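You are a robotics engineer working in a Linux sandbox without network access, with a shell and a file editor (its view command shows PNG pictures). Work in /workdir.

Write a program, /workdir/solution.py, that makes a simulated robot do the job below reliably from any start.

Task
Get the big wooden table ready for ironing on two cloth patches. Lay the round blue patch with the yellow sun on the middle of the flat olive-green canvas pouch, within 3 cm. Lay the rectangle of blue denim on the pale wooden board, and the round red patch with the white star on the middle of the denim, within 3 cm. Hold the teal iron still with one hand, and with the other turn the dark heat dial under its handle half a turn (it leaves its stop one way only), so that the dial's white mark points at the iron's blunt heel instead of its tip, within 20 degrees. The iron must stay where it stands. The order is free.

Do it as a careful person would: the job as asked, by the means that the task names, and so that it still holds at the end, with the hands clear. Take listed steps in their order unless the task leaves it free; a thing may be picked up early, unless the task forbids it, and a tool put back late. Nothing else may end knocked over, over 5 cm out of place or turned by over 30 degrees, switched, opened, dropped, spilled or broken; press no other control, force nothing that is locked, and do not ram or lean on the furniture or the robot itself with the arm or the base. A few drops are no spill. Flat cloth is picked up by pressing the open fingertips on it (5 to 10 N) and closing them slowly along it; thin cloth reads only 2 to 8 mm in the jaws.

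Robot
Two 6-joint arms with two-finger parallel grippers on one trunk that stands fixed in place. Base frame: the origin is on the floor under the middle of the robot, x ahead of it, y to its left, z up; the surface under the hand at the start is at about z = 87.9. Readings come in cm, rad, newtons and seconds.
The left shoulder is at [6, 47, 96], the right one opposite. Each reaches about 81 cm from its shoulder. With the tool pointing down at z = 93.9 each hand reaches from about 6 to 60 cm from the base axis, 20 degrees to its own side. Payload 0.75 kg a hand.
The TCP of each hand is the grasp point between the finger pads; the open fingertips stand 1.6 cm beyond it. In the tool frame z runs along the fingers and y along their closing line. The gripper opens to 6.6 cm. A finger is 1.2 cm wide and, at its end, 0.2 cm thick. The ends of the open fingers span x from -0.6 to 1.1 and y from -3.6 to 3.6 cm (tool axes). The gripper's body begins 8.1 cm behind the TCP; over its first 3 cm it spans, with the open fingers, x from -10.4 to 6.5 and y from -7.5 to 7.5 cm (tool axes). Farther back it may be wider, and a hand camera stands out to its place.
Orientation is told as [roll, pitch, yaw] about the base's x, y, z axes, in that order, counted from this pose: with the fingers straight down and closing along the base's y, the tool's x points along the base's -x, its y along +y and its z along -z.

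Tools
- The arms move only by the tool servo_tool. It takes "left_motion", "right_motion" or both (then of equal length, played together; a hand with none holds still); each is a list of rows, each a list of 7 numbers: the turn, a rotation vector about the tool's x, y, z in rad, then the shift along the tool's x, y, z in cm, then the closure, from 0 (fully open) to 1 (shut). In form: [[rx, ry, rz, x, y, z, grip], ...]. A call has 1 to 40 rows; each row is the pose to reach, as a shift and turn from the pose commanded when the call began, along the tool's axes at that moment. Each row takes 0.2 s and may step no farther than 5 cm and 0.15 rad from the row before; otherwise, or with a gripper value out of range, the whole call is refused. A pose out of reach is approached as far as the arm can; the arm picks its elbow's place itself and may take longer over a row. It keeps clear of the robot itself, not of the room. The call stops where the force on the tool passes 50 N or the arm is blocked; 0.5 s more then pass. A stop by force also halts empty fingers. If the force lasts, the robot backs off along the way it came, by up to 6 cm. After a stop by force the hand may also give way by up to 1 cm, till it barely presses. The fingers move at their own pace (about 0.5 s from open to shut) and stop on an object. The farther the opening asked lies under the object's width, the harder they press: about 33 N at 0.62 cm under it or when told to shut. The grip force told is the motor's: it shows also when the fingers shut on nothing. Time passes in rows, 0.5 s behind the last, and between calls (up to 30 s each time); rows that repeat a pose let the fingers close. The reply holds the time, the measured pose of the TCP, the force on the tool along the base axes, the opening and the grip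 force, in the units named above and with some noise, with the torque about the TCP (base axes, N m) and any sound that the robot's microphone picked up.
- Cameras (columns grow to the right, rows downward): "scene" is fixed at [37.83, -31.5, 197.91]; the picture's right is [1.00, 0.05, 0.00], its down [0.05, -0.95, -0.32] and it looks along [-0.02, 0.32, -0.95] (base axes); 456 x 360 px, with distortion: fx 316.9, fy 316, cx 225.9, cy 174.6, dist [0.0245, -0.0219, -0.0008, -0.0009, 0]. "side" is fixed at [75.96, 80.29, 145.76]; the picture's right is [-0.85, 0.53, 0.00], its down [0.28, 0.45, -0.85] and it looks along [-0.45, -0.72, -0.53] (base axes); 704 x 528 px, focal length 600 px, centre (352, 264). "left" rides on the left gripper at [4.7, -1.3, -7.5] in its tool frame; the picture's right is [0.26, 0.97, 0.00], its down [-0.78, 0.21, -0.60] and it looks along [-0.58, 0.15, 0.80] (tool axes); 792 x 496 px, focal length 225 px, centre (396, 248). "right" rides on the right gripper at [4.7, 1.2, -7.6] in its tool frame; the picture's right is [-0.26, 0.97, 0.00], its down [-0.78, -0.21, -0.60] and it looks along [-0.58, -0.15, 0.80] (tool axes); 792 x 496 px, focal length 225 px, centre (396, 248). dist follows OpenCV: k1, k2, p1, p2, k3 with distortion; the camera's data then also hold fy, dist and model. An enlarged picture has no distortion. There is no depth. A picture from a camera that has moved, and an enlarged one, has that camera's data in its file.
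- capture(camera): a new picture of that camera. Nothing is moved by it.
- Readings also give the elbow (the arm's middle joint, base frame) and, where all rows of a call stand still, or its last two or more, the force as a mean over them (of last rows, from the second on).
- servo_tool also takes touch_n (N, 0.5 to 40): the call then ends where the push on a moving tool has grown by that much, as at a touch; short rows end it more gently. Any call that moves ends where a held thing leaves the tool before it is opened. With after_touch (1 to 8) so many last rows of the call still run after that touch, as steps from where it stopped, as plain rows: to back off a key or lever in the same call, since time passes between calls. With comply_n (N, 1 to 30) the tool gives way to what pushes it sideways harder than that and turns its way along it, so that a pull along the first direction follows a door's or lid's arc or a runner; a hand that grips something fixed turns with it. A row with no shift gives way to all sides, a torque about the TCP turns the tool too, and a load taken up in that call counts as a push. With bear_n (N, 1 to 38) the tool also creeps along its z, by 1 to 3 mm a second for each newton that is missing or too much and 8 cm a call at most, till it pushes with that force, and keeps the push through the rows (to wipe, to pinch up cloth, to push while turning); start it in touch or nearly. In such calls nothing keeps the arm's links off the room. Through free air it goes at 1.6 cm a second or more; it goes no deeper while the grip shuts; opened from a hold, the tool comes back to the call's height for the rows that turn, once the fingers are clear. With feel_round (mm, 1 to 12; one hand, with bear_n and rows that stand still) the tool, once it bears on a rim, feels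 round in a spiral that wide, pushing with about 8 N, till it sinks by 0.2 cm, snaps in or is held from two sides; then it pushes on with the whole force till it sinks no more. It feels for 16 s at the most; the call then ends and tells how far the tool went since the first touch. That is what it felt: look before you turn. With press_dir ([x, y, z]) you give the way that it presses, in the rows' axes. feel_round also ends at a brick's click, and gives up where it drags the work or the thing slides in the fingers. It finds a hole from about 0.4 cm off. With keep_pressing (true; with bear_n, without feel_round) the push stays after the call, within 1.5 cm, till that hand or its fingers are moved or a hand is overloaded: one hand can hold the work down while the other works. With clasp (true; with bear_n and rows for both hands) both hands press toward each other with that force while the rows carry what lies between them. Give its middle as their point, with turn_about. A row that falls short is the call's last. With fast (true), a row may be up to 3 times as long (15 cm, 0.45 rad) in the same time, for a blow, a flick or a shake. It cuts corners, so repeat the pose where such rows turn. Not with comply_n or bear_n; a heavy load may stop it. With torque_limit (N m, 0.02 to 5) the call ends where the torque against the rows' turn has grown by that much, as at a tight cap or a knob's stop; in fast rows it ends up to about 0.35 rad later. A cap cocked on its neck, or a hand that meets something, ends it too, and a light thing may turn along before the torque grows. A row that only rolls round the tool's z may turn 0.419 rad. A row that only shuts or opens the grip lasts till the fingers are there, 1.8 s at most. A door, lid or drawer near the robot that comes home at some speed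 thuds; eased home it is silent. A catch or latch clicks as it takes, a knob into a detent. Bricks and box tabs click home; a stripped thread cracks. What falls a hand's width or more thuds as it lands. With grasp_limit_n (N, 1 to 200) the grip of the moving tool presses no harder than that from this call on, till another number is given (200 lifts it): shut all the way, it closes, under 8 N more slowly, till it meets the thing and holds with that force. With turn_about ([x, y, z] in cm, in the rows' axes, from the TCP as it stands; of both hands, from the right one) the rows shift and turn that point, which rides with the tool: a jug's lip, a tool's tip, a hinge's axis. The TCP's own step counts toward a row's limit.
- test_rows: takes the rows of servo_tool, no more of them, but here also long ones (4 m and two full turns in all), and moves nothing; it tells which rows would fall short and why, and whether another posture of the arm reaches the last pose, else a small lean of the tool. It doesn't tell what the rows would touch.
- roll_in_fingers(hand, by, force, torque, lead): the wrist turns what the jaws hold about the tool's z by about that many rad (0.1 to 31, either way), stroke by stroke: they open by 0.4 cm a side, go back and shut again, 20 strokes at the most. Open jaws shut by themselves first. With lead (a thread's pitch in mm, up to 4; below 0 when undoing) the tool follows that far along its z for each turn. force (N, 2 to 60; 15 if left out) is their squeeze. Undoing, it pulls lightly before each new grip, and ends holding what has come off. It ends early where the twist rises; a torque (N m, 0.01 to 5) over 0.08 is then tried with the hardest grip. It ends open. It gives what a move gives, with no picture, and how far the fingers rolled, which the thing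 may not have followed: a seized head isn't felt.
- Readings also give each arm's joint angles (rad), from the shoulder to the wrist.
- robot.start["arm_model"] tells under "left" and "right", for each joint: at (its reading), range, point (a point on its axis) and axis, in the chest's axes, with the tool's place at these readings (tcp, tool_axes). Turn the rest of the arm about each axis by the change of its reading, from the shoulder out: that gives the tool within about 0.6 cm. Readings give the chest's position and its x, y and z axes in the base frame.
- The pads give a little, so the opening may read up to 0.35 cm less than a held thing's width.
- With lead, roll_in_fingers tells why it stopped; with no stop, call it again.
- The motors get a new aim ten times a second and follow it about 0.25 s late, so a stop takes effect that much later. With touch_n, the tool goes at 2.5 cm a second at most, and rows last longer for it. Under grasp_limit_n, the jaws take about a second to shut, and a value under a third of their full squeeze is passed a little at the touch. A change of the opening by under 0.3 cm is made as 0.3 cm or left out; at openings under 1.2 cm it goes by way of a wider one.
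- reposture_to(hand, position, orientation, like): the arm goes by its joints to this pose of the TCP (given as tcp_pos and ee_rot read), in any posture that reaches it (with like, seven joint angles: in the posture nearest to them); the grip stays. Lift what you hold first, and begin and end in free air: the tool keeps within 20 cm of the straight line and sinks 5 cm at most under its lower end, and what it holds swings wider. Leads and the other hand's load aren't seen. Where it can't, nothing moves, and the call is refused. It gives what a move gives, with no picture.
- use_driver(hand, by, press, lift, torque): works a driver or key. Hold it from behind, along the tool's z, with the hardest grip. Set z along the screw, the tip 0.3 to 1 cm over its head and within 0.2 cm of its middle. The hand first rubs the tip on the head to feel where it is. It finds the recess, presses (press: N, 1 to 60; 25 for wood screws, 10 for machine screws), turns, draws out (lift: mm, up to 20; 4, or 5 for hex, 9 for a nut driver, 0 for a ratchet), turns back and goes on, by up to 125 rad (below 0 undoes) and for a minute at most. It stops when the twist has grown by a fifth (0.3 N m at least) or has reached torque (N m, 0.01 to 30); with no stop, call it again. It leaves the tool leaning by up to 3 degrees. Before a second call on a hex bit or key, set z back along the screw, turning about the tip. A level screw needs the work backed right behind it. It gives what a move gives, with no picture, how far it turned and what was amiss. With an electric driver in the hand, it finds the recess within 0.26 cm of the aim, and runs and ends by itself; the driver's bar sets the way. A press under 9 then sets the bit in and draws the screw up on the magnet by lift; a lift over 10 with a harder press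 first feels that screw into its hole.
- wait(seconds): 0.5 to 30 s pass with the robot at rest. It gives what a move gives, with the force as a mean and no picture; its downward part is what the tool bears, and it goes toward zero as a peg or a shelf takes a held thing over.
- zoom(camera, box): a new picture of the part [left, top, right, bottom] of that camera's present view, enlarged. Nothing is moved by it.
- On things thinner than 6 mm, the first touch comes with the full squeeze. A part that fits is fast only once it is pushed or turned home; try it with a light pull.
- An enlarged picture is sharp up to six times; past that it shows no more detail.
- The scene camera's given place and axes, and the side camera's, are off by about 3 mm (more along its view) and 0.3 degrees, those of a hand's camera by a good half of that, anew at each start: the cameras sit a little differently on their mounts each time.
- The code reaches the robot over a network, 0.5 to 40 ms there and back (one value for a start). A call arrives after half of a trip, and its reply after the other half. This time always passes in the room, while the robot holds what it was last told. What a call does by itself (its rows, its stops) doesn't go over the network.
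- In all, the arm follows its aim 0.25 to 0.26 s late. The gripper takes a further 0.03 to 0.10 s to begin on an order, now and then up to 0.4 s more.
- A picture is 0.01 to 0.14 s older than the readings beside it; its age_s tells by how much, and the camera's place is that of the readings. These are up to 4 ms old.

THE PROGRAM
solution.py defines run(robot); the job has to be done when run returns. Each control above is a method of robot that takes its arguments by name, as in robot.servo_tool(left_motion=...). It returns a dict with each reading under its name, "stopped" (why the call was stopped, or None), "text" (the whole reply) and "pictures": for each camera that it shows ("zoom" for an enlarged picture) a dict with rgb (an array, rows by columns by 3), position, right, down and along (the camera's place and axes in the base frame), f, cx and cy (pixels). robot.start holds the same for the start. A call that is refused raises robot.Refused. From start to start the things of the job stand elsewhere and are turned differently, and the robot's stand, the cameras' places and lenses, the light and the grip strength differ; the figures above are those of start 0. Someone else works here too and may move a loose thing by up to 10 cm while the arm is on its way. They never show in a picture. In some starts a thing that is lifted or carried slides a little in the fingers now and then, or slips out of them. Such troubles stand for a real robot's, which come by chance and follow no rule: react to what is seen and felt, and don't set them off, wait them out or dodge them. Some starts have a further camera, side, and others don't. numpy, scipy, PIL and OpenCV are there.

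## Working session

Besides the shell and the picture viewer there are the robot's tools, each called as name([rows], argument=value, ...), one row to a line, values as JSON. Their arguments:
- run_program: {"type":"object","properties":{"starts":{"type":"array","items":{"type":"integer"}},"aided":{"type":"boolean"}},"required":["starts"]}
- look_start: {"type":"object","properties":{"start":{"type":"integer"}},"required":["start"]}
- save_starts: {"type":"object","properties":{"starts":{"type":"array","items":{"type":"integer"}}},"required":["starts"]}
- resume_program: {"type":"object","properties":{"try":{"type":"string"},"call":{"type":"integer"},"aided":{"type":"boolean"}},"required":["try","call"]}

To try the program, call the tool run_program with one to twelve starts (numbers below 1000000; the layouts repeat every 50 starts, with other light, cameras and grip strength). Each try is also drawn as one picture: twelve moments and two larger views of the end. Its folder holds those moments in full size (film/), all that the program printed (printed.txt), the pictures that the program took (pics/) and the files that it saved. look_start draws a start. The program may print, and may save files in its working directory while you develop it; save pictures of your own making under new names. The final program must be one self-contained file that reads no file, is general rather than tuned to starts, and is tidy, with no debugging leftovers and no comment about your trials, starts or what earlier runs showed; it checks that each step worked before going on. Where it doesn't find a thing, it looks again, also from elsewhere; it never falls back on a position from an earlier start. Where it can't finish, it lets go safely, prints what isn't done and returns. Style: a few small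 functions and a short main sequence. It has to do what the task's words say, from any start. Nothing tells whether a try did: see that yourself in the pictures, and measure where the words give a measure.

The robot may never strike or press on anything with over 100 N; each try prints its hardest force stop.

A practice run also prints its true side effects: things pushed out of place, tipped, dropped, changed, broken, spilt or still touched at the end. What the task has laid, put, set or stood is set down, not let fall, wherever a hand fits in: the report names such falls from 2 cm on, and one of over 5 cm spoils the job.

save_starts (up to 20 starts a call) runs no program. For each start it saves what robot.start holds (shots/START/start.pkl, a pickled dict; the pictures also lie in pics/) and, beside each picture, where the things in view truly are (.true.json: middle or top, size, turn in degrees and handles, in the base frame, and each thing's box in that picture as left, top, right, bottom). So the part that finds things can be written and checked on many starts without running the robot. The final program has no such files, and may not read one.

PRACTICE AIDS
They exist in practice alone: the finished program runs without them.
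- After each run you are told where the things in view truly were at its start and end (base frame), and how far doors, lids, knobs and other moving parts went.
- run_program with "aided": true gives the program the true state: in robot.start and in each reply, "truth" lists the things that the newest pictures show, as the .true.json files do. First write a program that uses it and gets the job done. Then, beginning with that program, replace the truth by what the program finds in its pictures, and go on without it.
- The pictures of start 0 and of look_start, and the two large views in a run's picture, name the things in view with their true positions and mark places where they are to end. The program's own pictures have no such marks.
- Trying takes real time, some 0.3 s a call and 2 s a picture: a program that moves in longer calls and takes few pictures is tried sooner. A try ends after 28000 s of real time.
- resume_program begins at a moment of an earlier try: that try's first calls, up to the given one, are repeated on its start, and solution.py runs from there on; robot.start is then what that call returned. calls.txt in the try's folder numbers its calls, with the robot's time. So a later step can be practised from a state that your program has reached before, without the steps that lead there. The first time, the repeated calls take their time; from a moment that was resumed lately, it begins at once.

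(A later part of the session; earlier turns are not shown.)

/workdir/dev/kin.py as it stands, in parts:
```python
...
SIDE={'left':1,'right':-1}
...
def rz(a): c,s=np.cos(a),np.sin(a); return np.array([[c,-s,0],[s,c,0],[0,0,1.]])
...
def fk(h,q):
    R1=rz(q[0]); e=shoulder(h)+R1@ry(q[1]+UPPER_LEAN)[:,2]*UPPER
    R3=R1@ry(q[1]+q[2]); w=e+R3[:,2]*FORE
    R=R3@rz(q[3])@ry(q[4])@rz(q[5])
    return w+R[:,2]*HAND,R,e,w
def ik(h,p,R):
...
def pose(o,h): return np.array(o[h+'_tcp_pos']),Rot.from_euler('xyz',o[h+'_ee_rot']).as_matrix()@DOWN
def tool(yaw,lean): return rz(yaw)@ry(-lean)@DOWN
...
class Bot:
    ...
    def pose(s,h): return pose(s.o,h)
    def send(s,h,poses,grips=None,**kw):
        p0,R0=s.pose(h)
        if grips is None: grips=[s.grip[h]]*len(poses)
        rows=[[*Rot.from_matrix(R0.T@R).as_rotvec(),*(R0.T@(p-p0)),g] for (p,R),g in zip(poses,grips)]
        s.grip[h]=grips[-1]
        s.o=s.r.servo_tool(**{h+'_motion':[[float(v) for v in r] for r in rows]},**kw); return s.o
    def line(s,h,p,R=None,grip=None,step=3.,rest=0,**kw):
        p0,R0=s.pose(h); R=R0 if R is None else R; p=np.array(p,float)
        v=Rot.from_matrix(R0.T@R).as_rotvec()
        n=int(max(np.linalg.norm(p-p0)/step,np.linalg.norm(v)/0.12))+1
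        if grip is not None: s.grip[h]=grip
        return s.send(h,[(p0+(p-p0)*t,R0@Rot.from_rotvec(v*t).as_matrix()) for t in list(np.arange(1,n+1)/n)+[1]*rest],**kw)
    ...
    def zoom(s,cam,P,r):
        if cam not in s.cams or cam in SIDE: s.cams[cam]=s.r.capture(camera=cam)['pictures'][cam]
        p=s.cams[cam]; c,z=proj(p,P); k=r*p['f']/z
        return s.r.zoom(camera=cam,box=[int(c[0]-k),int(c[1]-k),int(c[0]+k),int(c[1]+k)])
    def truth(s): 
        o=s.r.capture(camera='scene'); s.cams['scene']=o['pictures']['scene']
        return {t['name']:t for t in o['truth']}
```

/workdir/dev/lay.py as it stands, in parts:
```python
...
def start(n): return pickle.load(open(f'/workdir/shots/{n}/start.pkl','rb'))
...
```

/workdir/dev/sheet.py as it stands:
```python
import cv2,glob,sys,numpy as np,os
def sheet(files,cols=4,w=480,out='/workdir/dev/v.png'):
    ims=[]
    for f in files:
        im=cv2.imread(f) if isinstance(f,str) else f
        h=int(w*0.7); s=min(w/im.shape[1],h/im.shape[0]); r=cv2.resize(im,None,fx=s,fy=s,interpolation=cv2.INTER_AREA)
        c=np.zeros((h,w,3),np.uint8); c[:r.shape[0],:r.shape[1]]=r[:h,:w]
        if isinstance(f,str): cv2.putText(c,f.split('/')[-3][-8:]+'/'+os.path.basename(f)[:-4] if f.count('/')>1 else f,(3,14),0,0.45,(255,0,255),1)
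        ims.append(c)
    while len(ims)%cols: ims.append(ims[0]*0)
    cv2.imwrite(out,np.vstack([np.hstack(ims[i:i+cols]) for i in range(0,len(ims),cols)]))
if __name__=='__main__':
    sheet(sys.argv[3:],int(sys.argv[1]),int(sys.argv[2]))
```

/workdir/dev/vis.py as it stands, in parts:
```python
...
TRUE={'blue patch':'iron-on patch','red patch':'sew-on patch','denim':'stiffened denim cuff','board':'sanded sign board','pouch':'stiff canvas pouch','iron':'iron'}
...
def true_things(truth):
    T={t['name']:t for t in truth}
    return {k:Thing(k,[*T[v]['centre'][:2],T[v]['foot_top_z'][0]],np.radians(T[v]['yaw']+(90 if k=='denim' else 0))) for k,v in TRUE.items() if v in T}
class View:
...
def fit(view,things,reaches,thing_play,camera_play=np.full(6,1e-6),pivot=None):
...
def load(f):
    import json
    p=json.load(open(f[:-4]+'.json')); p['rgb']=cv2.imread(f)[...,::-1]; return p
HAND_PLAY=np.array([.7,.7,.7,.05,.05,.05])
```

View /workdir/dev/v.png

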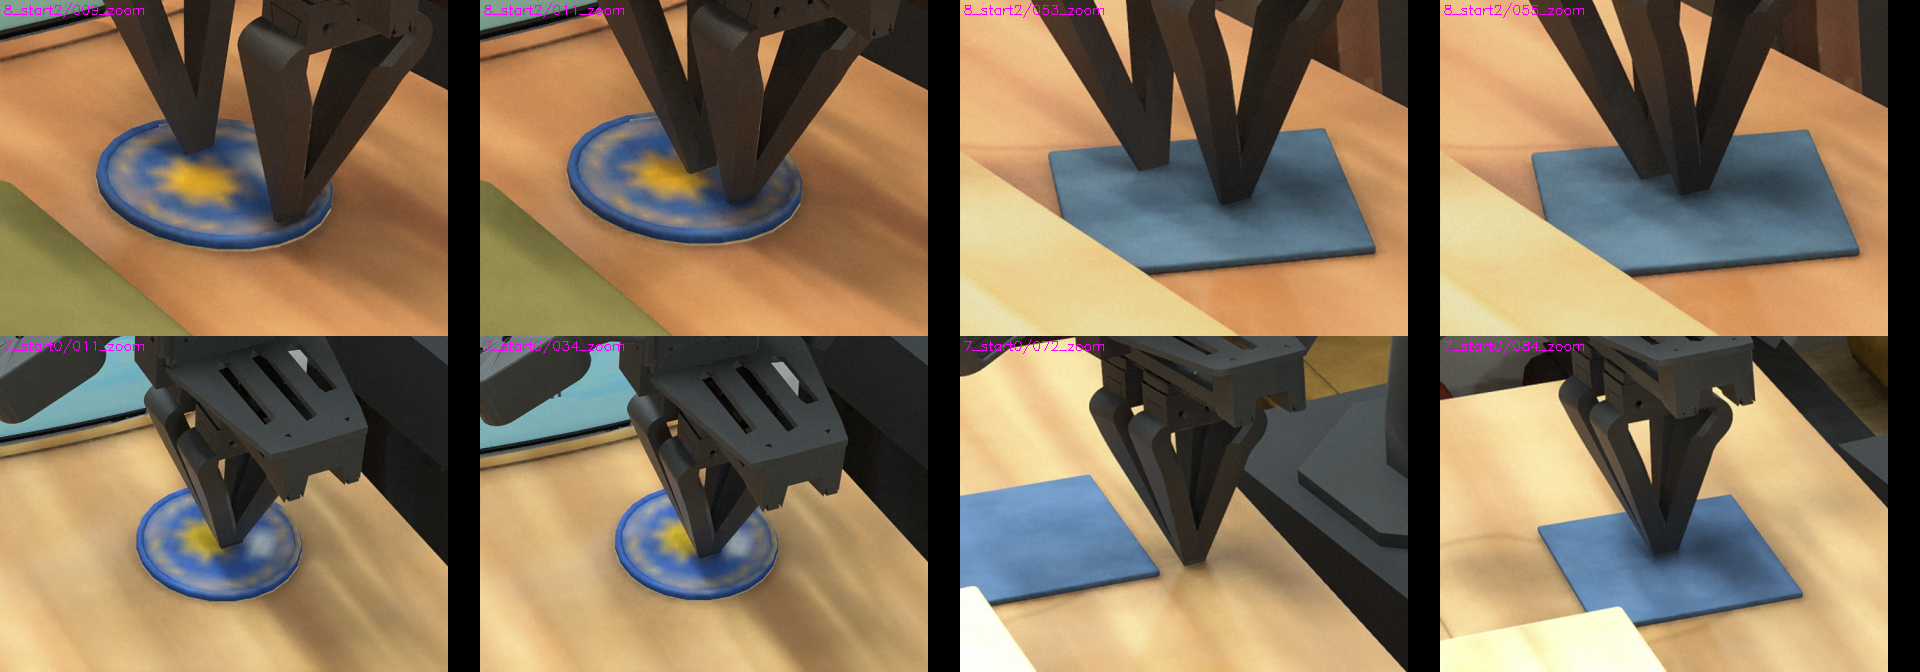

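```bash
cd /workdir; cat > dev/e0.py <<'E'
np.set_printoptions(precision=2,suppress=True)
def err(b,h,names):
    o=b.r.capture(camera=h); p,R=b.pose(h); T=true_things(o['truth']); b.T.update({t['name']:t for t in o['truth']})
    v=View(o['pictures'][h]); tot,sd=fit(v,[T[k] for k in names if k in T],[25,15,8,5,3,3],.1,HAND_PLAY,p)
    dR=Rot.from_rotvec(tot[3:6]).as_matrix(); b.slope=np.degrees((dR@R)[2,1]).round(1)
    return tot[:3],dR
E
cat > dev/e1.py <<'E'
def run(robot):
    b=Bot(robot); b.cams['side']=robot.start['pictures']['side']
    b.T={t['name']:t for t in robot.start['truth']}
    for h,names,L in (('right',['denim','board'],[(0,8,38,90,0),(0,8,14,90,1.6),(0,8,14,0,2.8)]),('left',['blue patch','pouch'],[(0.1,8,38,0,0),(0.1,8,14,0,1.2),(0.1,8,14,90,1.2)])):
      for g0,F,n,ang,off in L:
        name=TRUE[names[0]]; c=np.array(b.T[name]['centre'])
        if b.pose(h)[0][2]>110: b.line(h,c+[0,0,22],grip=g0)
        for k in range(3):
            R0=tool(np.radians((b.T[name]['yaw']+ang+90)%180-90),0); sh=R0[:,1]*off
            b.line(h,c+sh+[0,0,5],R0,grip=g0,grasp_limit_n=200); dp,dR=err(b,h,names); R=dR.T@R0
            c1=c; c=np.array(b.T[name]['centre'])
            if np.linalg.norm(c-c1)<1: break
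        if off: R=R@Rot.from_rotvec([0.03,0,0]).as_matrix()
        b.line(h,c+sh+[0,0,2.6]-dp,R,step=1)
        P=b.pose(h)
        b.send(h,[P]*12,bear_n=F); err(b,h,names); z0=b.pose(h)[0][2]; F0=b.o[h+'_contact_force']
        P=b.pose(h); t0=b.o['time_s']
        b.send(h,[b.pose(h)]*n,list(np.linspace(g0,.6,n)),bear_n=F); o=b.zoom('side',c+[0,0,1],6); gf=b.o[h+'_gripper_force']
        b.send(h,[b.pose(h)]*6,[.65,.7,.75,.8,1,1],bear_n=F)
        gap=b.o[h+'_finger_gap']; z1=b.pose(h)[0][2]; t0=b.o['time_s']-t0
        p,_=b.pose(h); sl=b.slope
        b.line(h,p+[0,0,5],R,step=1); err(b,h,names); t=b.T[name]
        print(names[0],g0,F,n,ang,off,'slope',sl,F0,gf,'z',z0,z1,'gap',gap,b.o[h+'_finger_gap'],np.array(t['centre'])-c,t['size'],t['tilt'],t['foot_top_z'])
        if b.o[h+'_finger_gap']>0.05:
            b.zoom('side',c+[0,0,3],7)
            b.line(h,p+[0,0,.3],R,step=1); P=b.pose(h); b.send(h,[P]*8,list(np.linspace(1,0,8)))
            b.line(h,p+[0,0,5],R,step=1); err(b,h,names); t=b.T[name]; print('   laid',np.array(t['centre'])-c,t['size'])
E
cat dev/kin.py dev/vis.py dev/e0.py dev/e1.py > solution.py
```

```text
(no output)
```

run_program(starts=[1], aided=true)

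```text
start 1: the program ran to its end; ended at 387 s after 62 calls; force stops 0; side effects: none; picture: runs/009_start1/film.png
truly, at the start (base frame, cm): iron-on patch middle [38.5, 37.0, 88.7], turned 4.0 degrees; stiff canvas pouch middle [55.0, 40.5, 89.5], turned 42.0 degrees; stiffened denim cuff middle [32.6, -41.9, 88.7], turned 114.0 degrees; sanded sign board middle [50.7, -30.7, 89.5], turned 81.0 degrees; sew-on patch middle [34.9, -8.7, 88.7], turned -23.0 degrees; iron middle [48.3, 6.0, 96.1], turned -15.0 degrees; iron heat dial middle [49.7, 5.7, 96.4], turned to 0.0 degrees (shut 0.0, open 270.0); yarn core middle [66.9, -47.0, 91.0], turned -93.0 degrees; yarn core middle [66.5, -53.0, 91.0], turned -93.0 degrees
truly, at the end (base frame, cm): iron-on patch middle [41.0, 35.6, 88.7], turned 3.0 degrees; stiff canvas pouch middle [55.0, 40.5, 89.5], turned 42.0 degrees; stiffened denim cuff middle [31.2, -45.2, 88.7], turned 113.0 degrees; sanded sign board middle [50.7, -30.7, 89.5], turned 81.0 degrees; sew-on patch middle [34.9, -8.7, 88.7], turned -23.0 degrees; iron middle [48.3, 6.0, 96.1], turned -15.0 degrees; iron heat dial middle [49.7, 5.7, 96.4], turned to 0.0 degrees (shut 0.0, open 270.0); leather label middle [67.6, 35.1, 88.7], turned -91.0 degrees; leather label middle [68.0, 43.6, 88.7], turned -93.0 degrees; yarn core middle [66.9, -47.0, 91.0], turned -93.0 degrees; yarn core middle [67.2, -41.0, 91.0], turned -93.0 degrees; yarn core middle [66.5, -53.0, 91.0], turned -93.0 degrees; leather label middle [68.5, 52.1, 88.7], turned -93.0 degrees; steel bobbin middle [70.8, 21.5, 89.5], turned -93.0 degrees; brass tag middle [66.6, -28.1, 89.0], turned -97.0 degrees; leather label middle [74.1, 34.7, 88.7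], turned -90.0 degrees
truly, parts that move: iron heat dial turns from 0 (shut) to 270 (open) degrees: 0 at the start, 0 to 0 on the way, 0 at the end
denim 0 8 38 90 0 slope -0.4 [1.7, -0.3, 19.1] 6.8 z 90.52 90.48 gap 0.0 0.0 [ 0.6 -1.4  0. ] [8.5, 11.0, 0.3] 0 [88.5, 88.8]
denim 0 8 14 90 1.6 slope -2.2 [-2.0, -0.1, 12.2] 21.1 z 90.44 90.43 gap 5.03 0.0 [ 0.1 -1.1  0. ] [8.5, 11.0, 0.3] 0 [88.5, 88.8]
denim 0 8 14 0 2.8 slope -1.3 [2.3, 0.3, 15.0] 17.1 z 90.4 90.42 gap 0.0 0.0 [-2.1 -0.8  0. ] [8.5, 11.0, 0.3] 0 [88.5, 88.8]
blue patch 0.1 8 38 0 0 slope 0.1 [0.7, -1.8, 14.5] 6.0 z 90.47 90.47 gap 0.0 0.0 [ 0.1 -0.5  0. ] [7.0, 7.0, 0.3] 0 [88.5, 88.8]
blue patch 0.1 8 14 0 1.2 slope -3.0 [-1.8, 0.6, 12.1] 18.8 z 90.32 90.33 gap 3.92 0.0 [-0.1 -0.9  0. ] [7.0, 7.0, 0.3] 0 [88.5, 88.8]
blue patch 0.1 8 14 90 1.2 slope 0.2 [-1.9, 1.0, 9.9] 7.5 z 90.49 90.46 gap 0.0 0.0 [2.5 0.  0. ] [7.0, 7.0, 0.3] 0 [88.5, 88.8]
```

```bash
cd /workdir; awk '{d=$2-p; if(d>6)print $0,d; p=$2}' runs/009_start1/calls.txt | head; python3 dev/sheet.py 3 560 runs/009_start1/pics/*zoom.png
```

```text
7 80.0 s servo_tool 72.8
17 145.8 s servo_tool 56.2
19 171.6 s servo_tool 25.8
27 227.8 s servo_tool 46.6
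29 247.4 s servo_tool 19.5
38 289.5 s servo_tool 31.6
48 341.2 s servo_tool 41.8
50 366.9 s servo_tool 25.7
58 383.5 s servo_tool 7.4
```

View /workdir/dev/v.png

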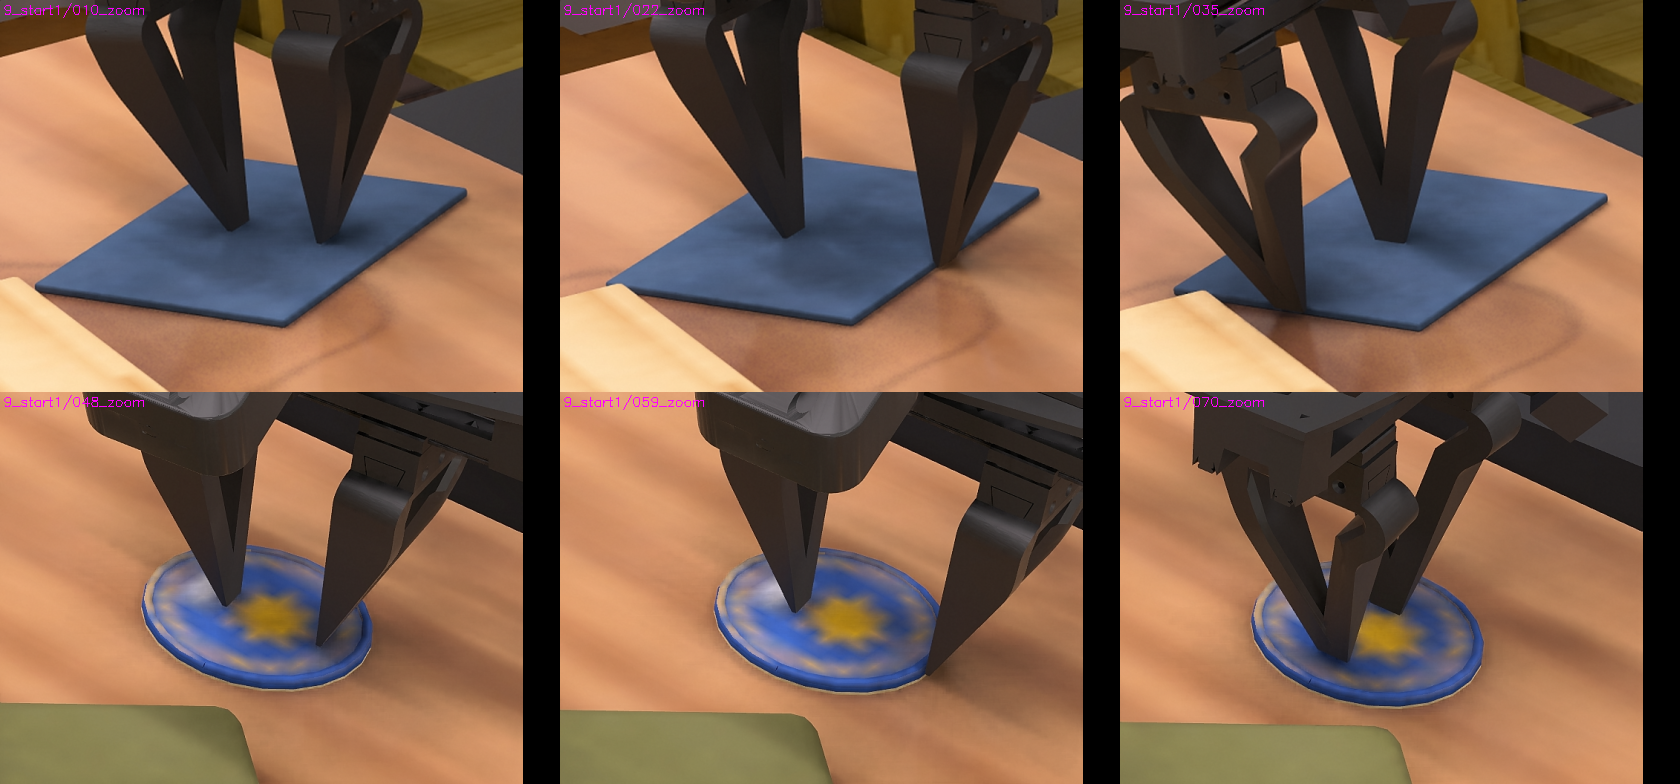

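```bash
cd /workdir; cat > dev/e1.py <<'E'
def rep(b,h,name,tag,r=7):
    o=b.zoom('side',np.array(b.T[name]['centre'])+[0,0,1],r); b.T.update({t['name']:t for t in o['truth']}); t=b.T[name]
    print(tag,b.o[h+'_tcp_pos'],b.o[h+'_contact_force'],b.o[h+'_finger_gap'],b.o[h+'_gripper_force'],t['centre'],t['size'],t['tilt'],t['foot_top_z'],b.o['stopped'])
def run(robot):
    b=Bot(robot); b.cams['side']=robot.start['pictures']['side']
    b.T={t['name']:t for t in robot.start['truth']}
    h='left'; names=['blue patch','pouch']; name=TRUE[names[0]]; c=np.array(b.T[name]['centre']); R0=tool(0,0)
    b.line(h,c+[0,0,22],R0,grip=0); b.line(h,c+[0,0,5],R0); dp,dR=err(b,h,names); R=dR.T@R0; c=np.array(b.T[name]['centre'])
    b.line(h,c+[2.3,0,3.5]-dp,R,step=1); dp,dR=err(b,h,names); R=dR.T@R0
    b.line(h,c+[2.3,0,2.4]-dp,R,step=1)
    b.send(h,[b.pose(h)]*12,bear_n=4); rep(b,h,name,'down')
    b.send(h,[b.pose(h)]*3,[1]*3); rep(b,h,name,'shut')
    b.line(h,b.pose(h)[0]+[0,0,4],step=.5); rep(b,h,name,'lift'); robot.capture(camera=h)
    h='right'; names=['denim','board']; name=TRUE[names[0]]; c=np.array(b.T[name]['centre'])
    b.line(h,c+[0,0,22],R0,grip=0); b.line(h,c+[0,0,5],R0); dp,dR=err(b,h,names); R=dR.T@R0; c=np.array(b.T[name]['centre'])
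    b.line(h,c+[0,0,2.6]-dp,R,step=1); b.send(h,[b.pose(h)]*12,bear_n=30); b.send(h,[b.pose(h)]*3,[1]*3,bear_n=30); rep(b,h,name,'hard')
    b.line(h,c+[2,0,5]-dp,R,step=1); b.line(h,c+[2,0,2.6]-dp,R,step=1); b.send(h,[b.pose(h)]*12,bear_n=6)
    for k in range(2):
        b.line(h,b.pose(h)[0]+[-3,0,0],step=.5,bear_n=6); rep(b,h,name,'drag',10)
    robot.capture(camera=h)
E
cat dev/kin.py dev/vis.py dev/e0.py dev/e1.py > solution.py
```

```text
(no output)
```

run_program(starts=[1], aided=true)

```text
start 1: the program ran to its end; ended at 33 s after 28 calls; force stops 0; side effects: cuff is still touched; picture: runs/010_start1/film.png
truly, at the start (base frame, cm): iron-on patch middle [38.5, 37.0, 88.7], turned 4.0 degrees; stiff canvas pouch middle [55.0, 40.5, 89.5], turned 42.0 degrees; stiffened denim cuff middle [32.6, -41.9, 88.7], turned 114.0 degrees; sanded sign board middle [50.7, -30.7, 89.5], turned 81.0 degrees; sew-on patch middle [34.9, -8.7, 88.7], turned -23.0 degrees; iron middle [48.3, 6.0, 96.1], turned -15.0 degrees; iron heat dial middle [49.7, 5.7, 96.4], turned to 0.0 degrees (shut 0.0, open 270.0); yarn core middle [66.9, -47.0, 91.0], turned -93.0 degrees; yarn core middle [66.5, -53.0, 91.0], turned -93.0 degrees
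truly, at the end (base frame, cm): iron-on patch middle [36.7, 37.3, 88.7], turned 0.0 degrees; stiff canvas pouch middle [55.0, 40.5, 89.5], turned 42.0 degrees; stiffened denim cuff middle [30.6, -47.8, 88.7], turned 113.0 degrees; sanded sign board middle [50.7, -30.7, 89.5], turned 81.0 degrees; sew-on patch middle [34.9, -8.7, 88.7], turned -23.0 degrees; iron middle [48.3, 6.0, 96.1], turned -15.0 degrees; iron heat dial middle [49.7, 5.7, 96.4], turned to 0.0 degrees (shut 0.0, open 270.0); leather label middle [67.6, 35.1, 88.7], turned -91.0 degrees; leather label middle [68.0, 43.6, 88.7], turned -93.0 degrees; leather label middle [68.5, 52.1, 88.7], turned -93.0 degrees; leather label middle [74.1, 34.7, 88.7], turned -90.0 degrees; steel bobbin middle [70.8, 21.5, 89.5], turned -93.0 degrees; leather label middle [74.5, 43.2, 88.7], turned -94.0 degrees; steel bobbin middle [70.6, 17.9, 89.5], turned -93.0 degrees; bobbin dish middle [70.6, 17.9, 89.1], turned -93.0 degrees; yarn core middle [66.9, -47.0, 91.0], turned -93.0 degrees
truly, parts that move: iron heat dial turns from 0 (shut) to 270 (open) degrees: 0 at the start, 0 to 0 on the way, 0 at the end
down [41.55, 37.34, 90.18] [-3.5, 1.6, 9.4] 6.55 0.2 [38.5, 37.0, 88.7] [7.0, 7.0, 0.3] 0 [88.5, 88.8] None
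shut [41.6, 37.36, 90.2] [-2.2, -0.4, 4.4] 0.0 16.6 [37.1, 37.3, 88.7] [7.0, 7.0, 0.3] 0 [88.5, 88.8] None
lift [41.19, 37.49, 92.62] [0.2, -0.2, -9.5] 0.0 16.2 [36.7, 37.3, 88.7] [7.0, 7.0, 0.3] 0 [88.5, 88.8] None
hard [34.33, -45.12, 90.48] [2.5, -6.3, 39.0] 0.23 21.0 [36.3, -48.3, 88.7] [8.5, 11.0, 0.3] 0 [88.5, 88.8] None
drag [33.74, -44.47, 90.54] [17.7, 0.5, 16.1] 0.0 16.7 [33.6, -47.8, 88.7] [8.5, 11.0, 0.3] 0 [88.5, 88.8] None
drag [30.74, -44.48, 90.51] [17.8, 0.5, 14.5] 0.0 16.3 [30.6, -47.8, 88.7] [8.5, 11.0, 0.3] 0 [88.5, 88.8] None
```

```bash
cd /workdir; python3 dev/sheet.py 3 520 $(ls runs/010_start1/pics/*zoom.png | sed -n '1p;2p;4p;6p') $(ls runs/010_start1/pics/*right.png | tail -2)
```

```text
(no output)
```

View /workdir/dev/v.png

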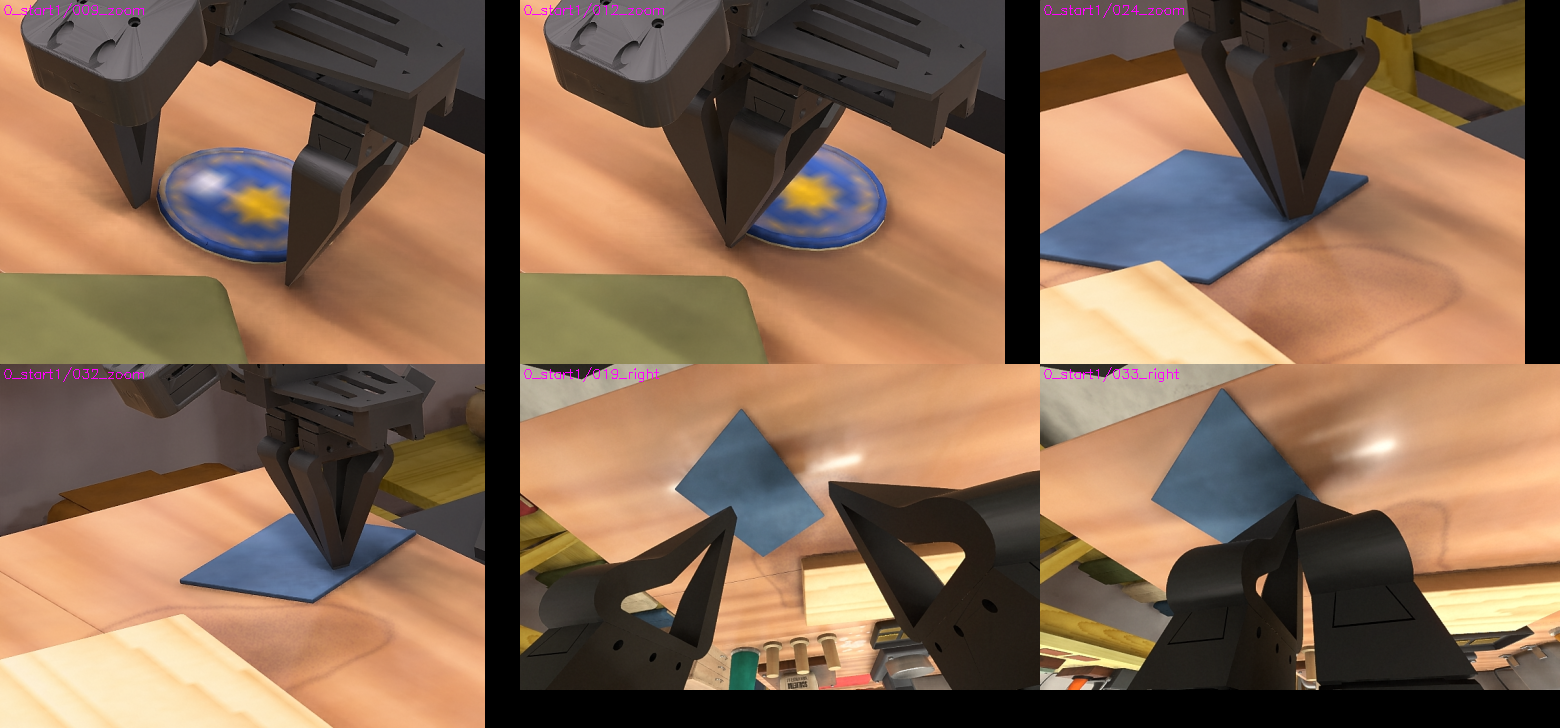

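```bash
cd /workdir; python3 - <<'E'
import sys,glob; sys.path.insert(0,'dev')
from kin import *
exec(open('dev/vis.py').read())
v=View(load(sorted(glob.glob('runs/010_start1/pics/*zoom.png'))[0])); s=528/364
for u in((137,208),(288,286),(158,195),(230,147),(260,261)):
    d=v.axes@np.r_[(np.array(u)*s-v.c)/v.f,1]; print(v.at+d*(88.5-v.at[2])/d[2])
E
python3 - <<'E'
s=open('/workdir/dev/e1.py').read()
s=s[:s.index('def run')]
open('/workdir/dev/e0.py','a').write(s)
E
cat > dev/e1.py <<'E'
def run(robot):
    b=Bot(robot); b.o=robot.wait(seconds=.5); b.grip={'left':1.,'right':1.}
    b.T=b.truth(); b.T.update({t['name']:t for t in robot.capture(camera='side')['truth']})
    h='right'; name=TRUE['denim']
    for k in range(2):
        b.line(h,b.pose(h)[0]+[-4,0,0],step=.5,bear_n=4); rep(b,h,name,'drag',10)
    robot.capture(camera=h)
    h='left'; names=['blue patch','pouch']; name=TRUE[names[0]]; c=np.array(b.T[name]['centre']); R0=tool(0,0)
    b.line(h,c+[2,0,6],R0,grip=0); dp,dR=err(b,h,names); R=dR.T@R0; c=np.array(b.T[name]['centre'])
    for z in(3,2.3):
        b.line(h,c+[1.7,0,z]-dp,R,step=1); dp,dR=err(b,h,names); R=dR.T@R0; print(b.pose(h)[0]+dp-c)
    b.send(h,[b.pose(h)]*12,bear_n=4); rep(b,h,name,'down'); dp,dR=err(b,h,names); print(b.pose(h)[0]+dp-c)
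    b.send(h,[b.pose(h)]*3,[1]*3); rep(b,h,name,'shut')
    b.line(h,b.pose(h)[0]+[0,0,4],step=.5); rep(b,h,name,'lift'); robot.capture(camera=h)
E
cat dev/kin.py dev/vis.py dev/e0.py dev/e1.py > solution.py
```

```text
[41.22557637 34.01461194 88.5       ]
[41.4021772  40.65300625 88.5       ]
[39.95179473 34.16143655 88.5       ]
[35.20123649 34.56288512 88.5       ]
[40.82210449 39.15749286 88.5       ]
```

resume_program(try="010_start1", call=28, aided=true)

```text
start 1: the program ran to its end; ended at 50 s after 23 calls; force stops 0; side effects: cuff on the floor; cuff was dropped, not set down; picture: runs/011_start1/film.png
truly, at the start (base frame, cm): iron-on patch middle [38.5, 37.0, 88.7], turned 4.0 degrees; stiff canvas pouch middle [55.0, 40.5, 89.5], turned 42.0 degrees; stiffened denim cuff middle [32.6, -41.9, 88.7], turned 114.0 degrees; sanded sign board middle [50.7, -30.7, 89.5], turned 81.0 degrees; sew-on patch middle [34.9, -8.7, 88.7], turned -23.0 degrees; iron middle [48.3, 6.0, 96.1], turned -15.0 degrees; iron heat dial middle [49.7, 5.7, 96.4], turned to 0.0 degrees (shut 0.0, open 270.0); yarn core middle [66.9, -47.0, 91.0], turned -93.0 degrees; yarn core middle [66.5, -53.0, 91.0], turned -93.0 degrees
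truly, at the end (base frame, cm): iron-on patch middle [36.6, 37.2, 88.7], turned 0.0 degrees; stiff canvas pouch middle [55.0, 40.5, 89.5], turned 42.0 degrees; stiffened denim cuff middle [6.0, -65.7, 0.7], turned -78.0 degrees; sanded sign board middle [50.7, -30.7, 89.5], turned 81.0 degrees; sew-on patch middle [34.9, -8.7, 88.7], turned -23.0 degrees; iron middle [48.3, 6.0, 96.1], turned -15.0 degrees; iron heat dial middle [49.7, 5.7, 96.4], turned to 0.0 degrees (shut 0.0, open 270.0); leather label middle [67.6, 35.1, 88.7], turned -91.0 degrees; leather label middle [68.0, 43.6, 88.7], turned -93.0 degrees; leather label middle [68.5, 52.1, 88.7], turned -93.0 degrees; leather label middle [74.1, 34.7, 88.7], turned -90.0 degrees; steel bobbin middle [70.8, 21.5, 89.5], turned -93.0 degrees; leather label middle [74.5, 43.2, 88.7], turned -94.0 degrees; steel bobbin middle [70.6, 17.9, 89.5], turned -93.0 degrees; bobbin dish middle [70.6, 17.9, 89.1], turned -93.0 degrees; leather label middle [75.0, 51.7, 88.7], turned -91.0 degrees
truly, parts that move: iron heat dial turns from 0 (shut) to 270 (open) degrees: 0 at the start, 0 to 0 on the way, 0 at the end
drag [26.94, -44.44, 90.58] [18.3, 0.4, 13.8] 0.0 16.2 [26.9, -47.7, 88.7] [8.5, 11.0, 0.3] 0 [88.5, 88.8] None
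drag [22.24, -44.55, 89.84] [14.2, 0.6, -1.4] 0.0 16.8 [12.2, -52.3, 7.5] [8.5, 11.0, 0.3] 121 [1.7, 13.3] None
[ 1.64 -0.36  4.44]
[1.76 0.05 2.16]
down [38.72, 37.77, 90.46] [0.9, -0.1, 11.3] 6.57 0.0 [36.8, 37.3, 88.7] [7.0, 7.0, 0.3] 0 [88.5, 88.8] None
[1.78 0.02 2.09]
shut [38.74, 37.81, 90.48] [0.7, -0.6, 8.6] 0.0 16.5 [36.7, 37.2, 88.7] [7.0, 7.0, 0.3] 0 [88.5, 88.8] None
lift [38.31, 37.96, 92.87] [0.2, -1.0, -9.6] 0.0 16.8 [36.6, 37.2, 88.7] [7.0, 7.0, 0.3] 0 [88.5, 88.8] None
```

```bash
cd /workdir; ls runs/011_start1/film | tr '\n' ' '; python3 dev/sheet.py 3 560 $(ls runs/011_start1/pics/*zoom.png | sed -n '1p;3p') $(ls runs/011_start1/pics/*left.png | tail -2|head -1)
```

```text
00_0s.png 01_6s.png 02_11s.png 03_17s.png 04_24s.png 05_29s.png 06_29s.png 07_34s.png 08_34s.png 09_40s.png 10_46s.png 11_50s.png 
```

View /workdir/dev/v.png

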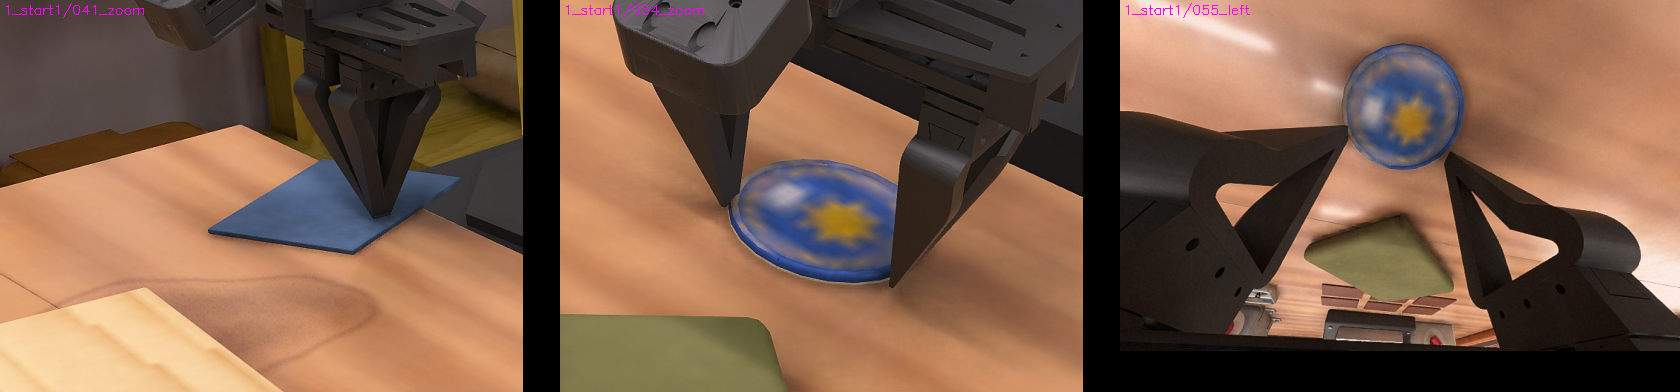

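```bash
cd /workdir; cat >> dev/e0.py <<'E'
def goto(b,h,names,off,R0,grip,zs=(5,3,2.4)):
    name=TRUE[names[0]]; dp=np.zeros(3); R=R0
    for z in zs:
        c=np.array(b.T[name]['centre'])
        b.line(h,c+off+[0,0,z]-dp,R,step=3 if z==zs[0] else 1,grip=grip); dp,dR=err(b,h,names); R=dR.T@R0
    b.dp,b.dR=dp,dR
    return R
E
cat > dev/e1.py <<'E'
def run(robot):
    b=Bot(robot); b.cams['side']=robot.start['pictures']['side']
    b.T={t['name']:t for t in robot.start['truth']}
    h='left'; names=['blue patch','pouch']; name=TRUE[names[0]]; c=np.array(b.T[name]['centre']); R0=tool(0,0)
    b.line(h,c+[0,0,22],R0,grip=0)
    R=goto(b,h,names,np.zeros(3),R0,0.15)
    b.send(h,[b.pose(h)]*12,bear_n=4); err(b,h,names); print(b.slope)
    b.send(h,[b.pose(h)]*12,[1]*12,bear_n=4,grasp_limit_n=7.5); rep(b,h,name,'slow')
    b.line(h,b.pose(h)[0]+[0,0,4],step=.5,grasp_limit_n=200); rep(b,h,name,'lift')
    R=goto(b,h,names,np.array([3,0,0]),R0,0)
    b.send(h,[b.pose(h)]*12,bear_n=2)
    b.line(h,b.pose(h)[0]+[-2,0,0],step=.3,bear_n=2); rep(b,h,name,'push')
    b.send(h,[b.pose(h)]*3,[1]*3); rep(b,h,name,'shut')
    b.line(h,b.pose(h)[0]+[0,0,5],step=.5); rep(b,h,name,'lift'); robot.capture(camera=h)
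    h='right'; names=['denim','board']; name=TRUE[names[0]]; c=np.array(b.T[name]['centre'])
    b.line(h,c+[0,0,22],R0,grip=0); b.line(h,c+[0,0,5],R0); err(b,h,names)
    Y=np.radians(b.T[name]['yaw']); C=[(rz(Y)@[sx*4.25,sy*5.5,0],rz(Y)@[sx*.707,sy*.707,0]) for sx in(-1,1) for sy in(-1,1)]
    corner,d=min(C,key=lambda c:c[1][0]); R0=tool(np.arctan2(-d[1],-d[0]),0)
    R=goto(b,h,names,corner-d*1.5,R0,0)
    b.send(h,[b.pose(h)]*12,bear_n=2); rep(b,h,name,'down')
    b.send(h,[b.pose(h)]*5,[1]*5,grasp_limit_n=10); rep(b,h,name,'shut')
    b.line(h,b.pose(h)[0]+[0,0,5],step=.5); rep(b,h,name,'lift'); robot.capture(camera=h)
E
cat dev/kin.py dev/vis.py dev/e0.py dev/e1.py > solution.py
```

```text
(no output)
```

run_program(starts=[1,7], aided=true)

```text
start 1: the program ran to its end; ended at 49 s after 43 calls; force stops 0; side effects: rise patch is still touched; picture: runs/012_start1/film.png
truly, at the start (base frame, cm): iron-on patch middle [38.5, 37.0, 88.7], turned 4.0 degrees; stiff canvas pouch middle [55.0, 40.5, 89.5], turned 42.0 degrees; stiffened denim cuff middle [32.6, -41.9, 88.7], turned 114.0 degrees; sanded sign board middle [50.7, -30.7, 89.5], turned 81.0 degrees; sew-on patch middle [34.9, -8.7, 88.7], turned -23.0 degrees; iron middle [48.3, 6.0, 96.1], turned -15.0 degrees; iron heat dial middle [49.7, 5.7, 96.4], turned to 0.0 degrees (shut 0.0, open 270.0); yarn core middle [66.9, -47.0, 91.0], turned -93.0 degrees; yarn core middle [66.5, -53.0, 91.0], turned -93.0 degrees
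truly, at the end (base frame, cm): iron-on patch middle [37.4, 37.5, 92.3], turned 4.0 degrees; stiff canvas pouch middle [55.0, 40.5, 89.5], turned 42.0 degrees; stiffened denim cuff middle [32.6, -41.9, 88.7], turned 114.0 degrees; sanded sign board middle [50.7, -30.7, 89.5], turned 81.0 degrees; sew-on patch middle [34.9, -8.7, 88.7], turned -23.0 degrees; iron middle [48.3, 6.0, 96.1], turned -15.0 degrees; iron heat dial middle [49.7, 5.7, 96.4], turned to 0.0 degrees (shut 0.0, open 270.0); leather label middle [67.6, 35.1, 88.7], turned -91.0 degrees; leather label middle [68.0, 43.6, 88.7], turned -93.0 degrees; leather label middle [68.5, 52.1, 88.7], turned -93.0 degrees; leather label middle [74.1, 34.7, 88.7], turned -90.0 degrees; steel bobbin middle [70.8, 21.5, 89.5], turned -93.0 degrees; leather label middle [74.5, 43.2, 88.7], turned -94.0 degrees; steel bobbin middle [70.6, 17.9, 89.5], turned -93.0 degrees; bobbin dish middle [70.6, 17.9, 89.1], turned -93.0 degrees; leather label middle [75.0, 51.7, 88.7], turned -91.0 degrees
truly, parts that move: iron heat dial turns from 0 (shut) to 270 (open) degrees: 0 at the start, 0 to 0 on the way, 0 at the end
0.0
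slow [38.73, 37.45, 90.5] [-5.9, 2.7, 9.0] 4.72 6.1 [38.5, 37.0, 88.7] [7.0, 7.0, 0.3] 0 [88.5, 88.8] None
lift [38.41, 37.54, 92.87] [0.4, -1.4, -9.5] 0.0 16.2 [38.5, 37.3, 88.7] [7.0, 7.0, 0.3] 0 [88.5, 88.8] None
push [40.83, 37.76, 90.19] [23.0, -3.1, 8.7] 6.58 0.1 [38.5, 37.3, 88.7] [7.0, 7.0, 0.3] 0 [88.5, 88.8] None
shut [40.74, 37.74, 90.19] [18.3, -2.8, 9.1] 6.1 20.7 [38.4, 37.5, 88.7] [7.0, 7.0, 0.3] 0 [88.5, 88.8] None
lift [39.88, 37.69, 93.71] [0.2, 0.8, -8.4] 6.12 20.7 [37.4, 37.5, 92.2] [7.0, 7.0, 0.3] 2 [91.9, 92.6] None
down [27.73, -40.86, 90.94] [0.8, -0.8, 8.6] 6.6 0.1 [32.6, -41.9, 88.7] [8.5, 11.0, 0.3] 0 [88.5, 88.8] None
shut [27.72, -40.85, 90.87] [0.4, 0.2, 7.9] 0.0 6.8 [32.6, -41.9, 88.7] [8.5, 11.0, 0.3] 0 [88.5, 88.8] None
lift [27.33, -41.05, 94.76] [0.9, 1.3, -11.6] 0.0 6.7 [32.6, -41.9, 88.7] [8.5, 11.0, 0.3] 0 [88.5, 88.8] None

start 7: the program ran to its end; ended at 48 s after 43 calls; force stops 0; side effects: rise patch is still touched; picture: runs/012_start7/film.png
truly, at the start (base frame, cm): iron-on patch middle [38.2, 34.4, 88.4], turned 110.0 degrees; stiff canvas pouch middle [55.4, 36.1, 89.3], turned -94.0 degrees; stiffened denim cuff middle [34.4, -29.4, 88.4], turned -85.0 degrees; sanded sign board middle [51.0, -21.8, 89.3], turned -94.0 degrees; sew-on patch middle [38.0, -10.3, 88.4], turned -78.0 degrees; iron middle [44.7, 13.5, 95.9], turned -15.0 degrees; iron heat dial middle [46.1, 13.1, 96.2], turned to 0.0 degrees (shut 0.0, open 270.0); thread cone middle [64.8, -51.9, 94.0], turned -145.0 degrees; yarn core middle [63.4, -44.7, 90.8], turned -94.0 degrees; yarn core middle [63.8, -38.8, 90.8], turned -94.0 degrees; yarn core middle [64.3, -32.8, 90.8], turned -94.0 degrees
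truly, at the end (base frame, cm): iron-on patch middle [36.9, 34.3, 91.9], turned 109.0 degrees; stiff canvas pouch middle [55.4, 36.1, 89.3], turned -94.0 degrees; stiffened denim cuff middle [35.2, -30.6, 88.4], turned -84.0 degrees; sanded sign board middle [51.0, -21.8, 89.3], turned -94.0 degrees; sew-on patch middle [38.0, -10.3, 88.4], turned -78.0 degrees; iron middle [44.7, 13.5, 95.9], turned -15.0 degrees; iron heat dial middle [46.1, 13.1, 96.2], turned to 0.0 degrees (shut 0.0, open 270.0); leather label middle [66.0, 43.3, 88.4], turned -93.0 degrees; steel bobbin middle [69.0, 29.6, 89.2], turned -94.0 degrees; steel bobbin middle [68.7, 26.0, 89.2], turned -94.0 degrees; bobbin dish middle [68.7, 26.0, 88.9], turned -94.0 degrees; wound bobbin middle [68.4, 22.5, 89.2], turned -94.0 degrees; leather label middle [66.6, 51.8, 88.4], turned -94.0 degrees; brass tag middle [63.8, -19.9, 88.8], turned -98.0 degrees; leather label middle [72.5, 42.8, 88.4], turned -91.0 degrees; yarn core middle [64.3, -32.8, 90.8], turned -94.0 degrees
truly, parts that move: iron heat dial turns from 0 (shut) to 270 (open) degrees: 0 at the start, 0 to 0 on the way, 0 at the end
-0.5
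slow [38.22, 33.84, 90.33] [3.1, -1.8, 14.4] 1.23 8.1 [38.3, 34.2, 88.4] [7.0, 7.0, 0.3] 0 [88.3, 88.6] None
lift [37.73, 34.03, 92.8] [1.4, 1.1, -9.2] 0.0 25.9 [38.2, 34.2, 88.4] [7.0, 7.0, 0.3] 0 [88.3, 88.6] None
push [39.84, 34.01, 90.11] [22.2, -4.6, 9.2] 6.6 0.1 [38.1, 34.3, 88.4] [7.0, 7.0, 0.3] 0 [88.3, 88.6] None
shut [39.66, 33.96, 90.09] [17.2, -3.3, 9.6] 6.47 30.4 [37.9, 34.3, 88.4] [7.0, 7.0, 0.3] 0 [88.3, 88.6] None
lift [38.74, 33.88, 93.39] [1.4, 0.8, -9.0] 6.47 30.2 [36.9, 34.3, 91.9] [7.0, 7.0, 0.3] 2 [91.5, 92.2] None
down [30.1, -27.22, 90.13] [1.0, 1.0, 6.1] 6.6 0.1 [34.4, -29.4, 88.4] [8.5, 11.0, 0.3] 0 [88.3, 88.6] None
shut [30.15, -27.31, 89.92] [-3.6, -2.9, 1.4] 2.46 6.4 [35.0, -30.0, 88.4] [8.5, 11.0, 0.3] 0 [88.3, 88.6] None
lift [29.86, -27.55, 91.2] [2.3, 1.6, 2.1] 0.08 0.2 [35.2, -30.6, 88.4] [8.5, 11.0, 0.3] 0 [88.3, 88.6] stopped in row 6 (right hand): the held thing left the tool; the commanded pose is now the measured one
```

```bash
cd /workdir; cat > dev/e3.py <<'E'
import pickle
def run(robot):
    rng=np.random.default_rng(1); o=robot.start; cmd={h:pose(o,h) for h in SIDE}; L=[]
    def go(T,rest):
        nonlocal o
        rows={}
        Q={h:(ik(h,*cmd[h]),ik(h,*T[h])) for h in SIDE}; n=min(38,int(max(np.abs(a-b).sum() for a,b in Q.values())/0.08)+1)
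        for h in SIDE:
            p0,R0=cmd[h]; a,b=Q[h]
            P=[fk(h,a+(b-a)*t)[:2] for t in list(np.arange(1,n+1)/n)+[1]*rest]
            rows[h+'_motion']=[[float(v) for v in (*Rot.from_matrix(R0.T@R).as_rotvec(),*(R0.T@(p-p0)),0)] for p,R in P]; cmd[h]=T[h]
        o=robot.servo_tool(**rows); L.append((dict(cmd),o,rest))
        if o['stopped']: print(o['stopped'])
    for p,yaw,lean in (((36,36,104),0,0),((50,34,106),-.3,.6),((28,30,108),0,.1)):
        base={h:(np.array(p)*[1,SIDE[h],1],tool(yaw*SIDE[h],lean)) for h in SIDE}
        go(base,0)
        for k in range(12):
            s=[2,.7,.25][k%3]
            go({h:((base if k%3==0 else cmd)[h][0]+rng.normal(size=3)*s*.7,Rot.from_rotvec(rng.normal(size=3)*s*.02).as_matrix()@(base if k%3==0 else cmd)[h][1]) for h in SIDE},2*(k%2))
        o=robot.wait(seconds=2); L.append((dict(cmd),o,-1))
    pickle.dump(L,open('d.pkl','wb'))
E
cat dev/kin.py dev/e3.py > solution.py
```

```text
(no output)
```

run_program(starts=[3,16], aided=true)

```text
start 3: the program ran to its end; ended at 71 s after 42 calls; force stops 0; side effects: none; picture: runs/013_start3/film.png
truly, at the start (base frame, cm): iron-on patch middle [46.1, 27.6, 87.2], turned -58.0 degrees; stiff canvas pouch middle [59.3, 35.0, 88.1], turned -91.0 degrees; stiffened denim cuff middle [42.2, -32.6, 87.2], turned -89.0 degrees; sanded sign board middle [56.9, -31.6, 88.1], turned -96.0 degrees; sew-on patch middle [44.7, -18.6, 87.2], turned -105.0 degrees; iron middle [53.6, 2.8, 94.6], turned -145.0 degrees; iron heat dial middle [52.4, 2.0, 95.0], turned to 0.0 degrees (shut 0.0, open 270.0)
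truly, at the end (base frame, cm): iron-on patch middle [46.1, 27.6, 87.2], turned -58.0 degrees; stiff canvas pouch middle [59.3, 35.0, 88.1], turned -91.0 degrees; stiffened denim cuff middle [42.2, -32.6, 87.2], turned -89.0 degrees; sanded sign board middle [56.9, -31.6, 88.1], turned -96.0 degrees; sew-on patch middle [44.7, -18.6, 87.2], turned -105.0 degrees; iron middle [53.6, 2.8, 94.6], turned -145.0 degrees; iron heat dial middle [52.4, 2.0, 95.0], turned to 0.0 degrees (shut 0.0, open 270.0)
truly, parts that move: iron heat dial turns from 0 (shut) to 270 (open) degrees: 0 at the start, 0 to 0 on the way, 0 at the end

start 16: the program ran to its end; ended at 73 s after 42 calls; force stops 0; side effects: none; picture: runs/013_start16/film.png
truly, at the start (base frame, cm): iron-on patch middle [36.3, 37.1, 89.1], turned -103.0 degrees; stiff canvas pouch middle [58.9, 36.6, 89.9], turned 90.0 degrees; stiffened denim cuff middle [38.6, -25.9, 89.1], turned -133.0 degrees; sanded sign board middle [58.5, -24.3, 89.9], turned -90.0 degrees; sew-on patch middle [44.5, -15.4, 89.1], turned -90.0 degrees; iron middle [44.3, -1.1, 96.5], turned -165.0 degrees; iron heat dial middle [42.8, -1.6, 96.8], turned to 0.0 degrees (shut 0.0, open 270.0)
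truly, at the end (base frame, cm): iron-on patch middle [36.3, 37.1, 89.1], turned -103.0 degrees; stiff canvas pouch middle [58.9, 36.6, 89.9], turned 90.0 degrees; stiffened denim cuff middle [38.6, -25.9, 89.1], turned -133.0 degrees; sanded sign board middle [58.5, -24.3, 89.9], turned -90.0 degrees; sew-on patch middle [44.5, -15.4, 89.1], turned -90.0 degrees; iron middle [44.3, -1.1, 96.5], turned -165.0 degrees; iron heat dial middle [42.8, -1.6, 96.8], turned to 0.0 degrees (shut 0.0, open 270.0); leather label middle [68.2, 41.8, 89.1], turned -88.0 degrees
truly, parts that move: iron heat dial turns from 0 (shut) to 270 (open) degrees: 0 at the start, 0 to 0 on the way, 0 at the end
```

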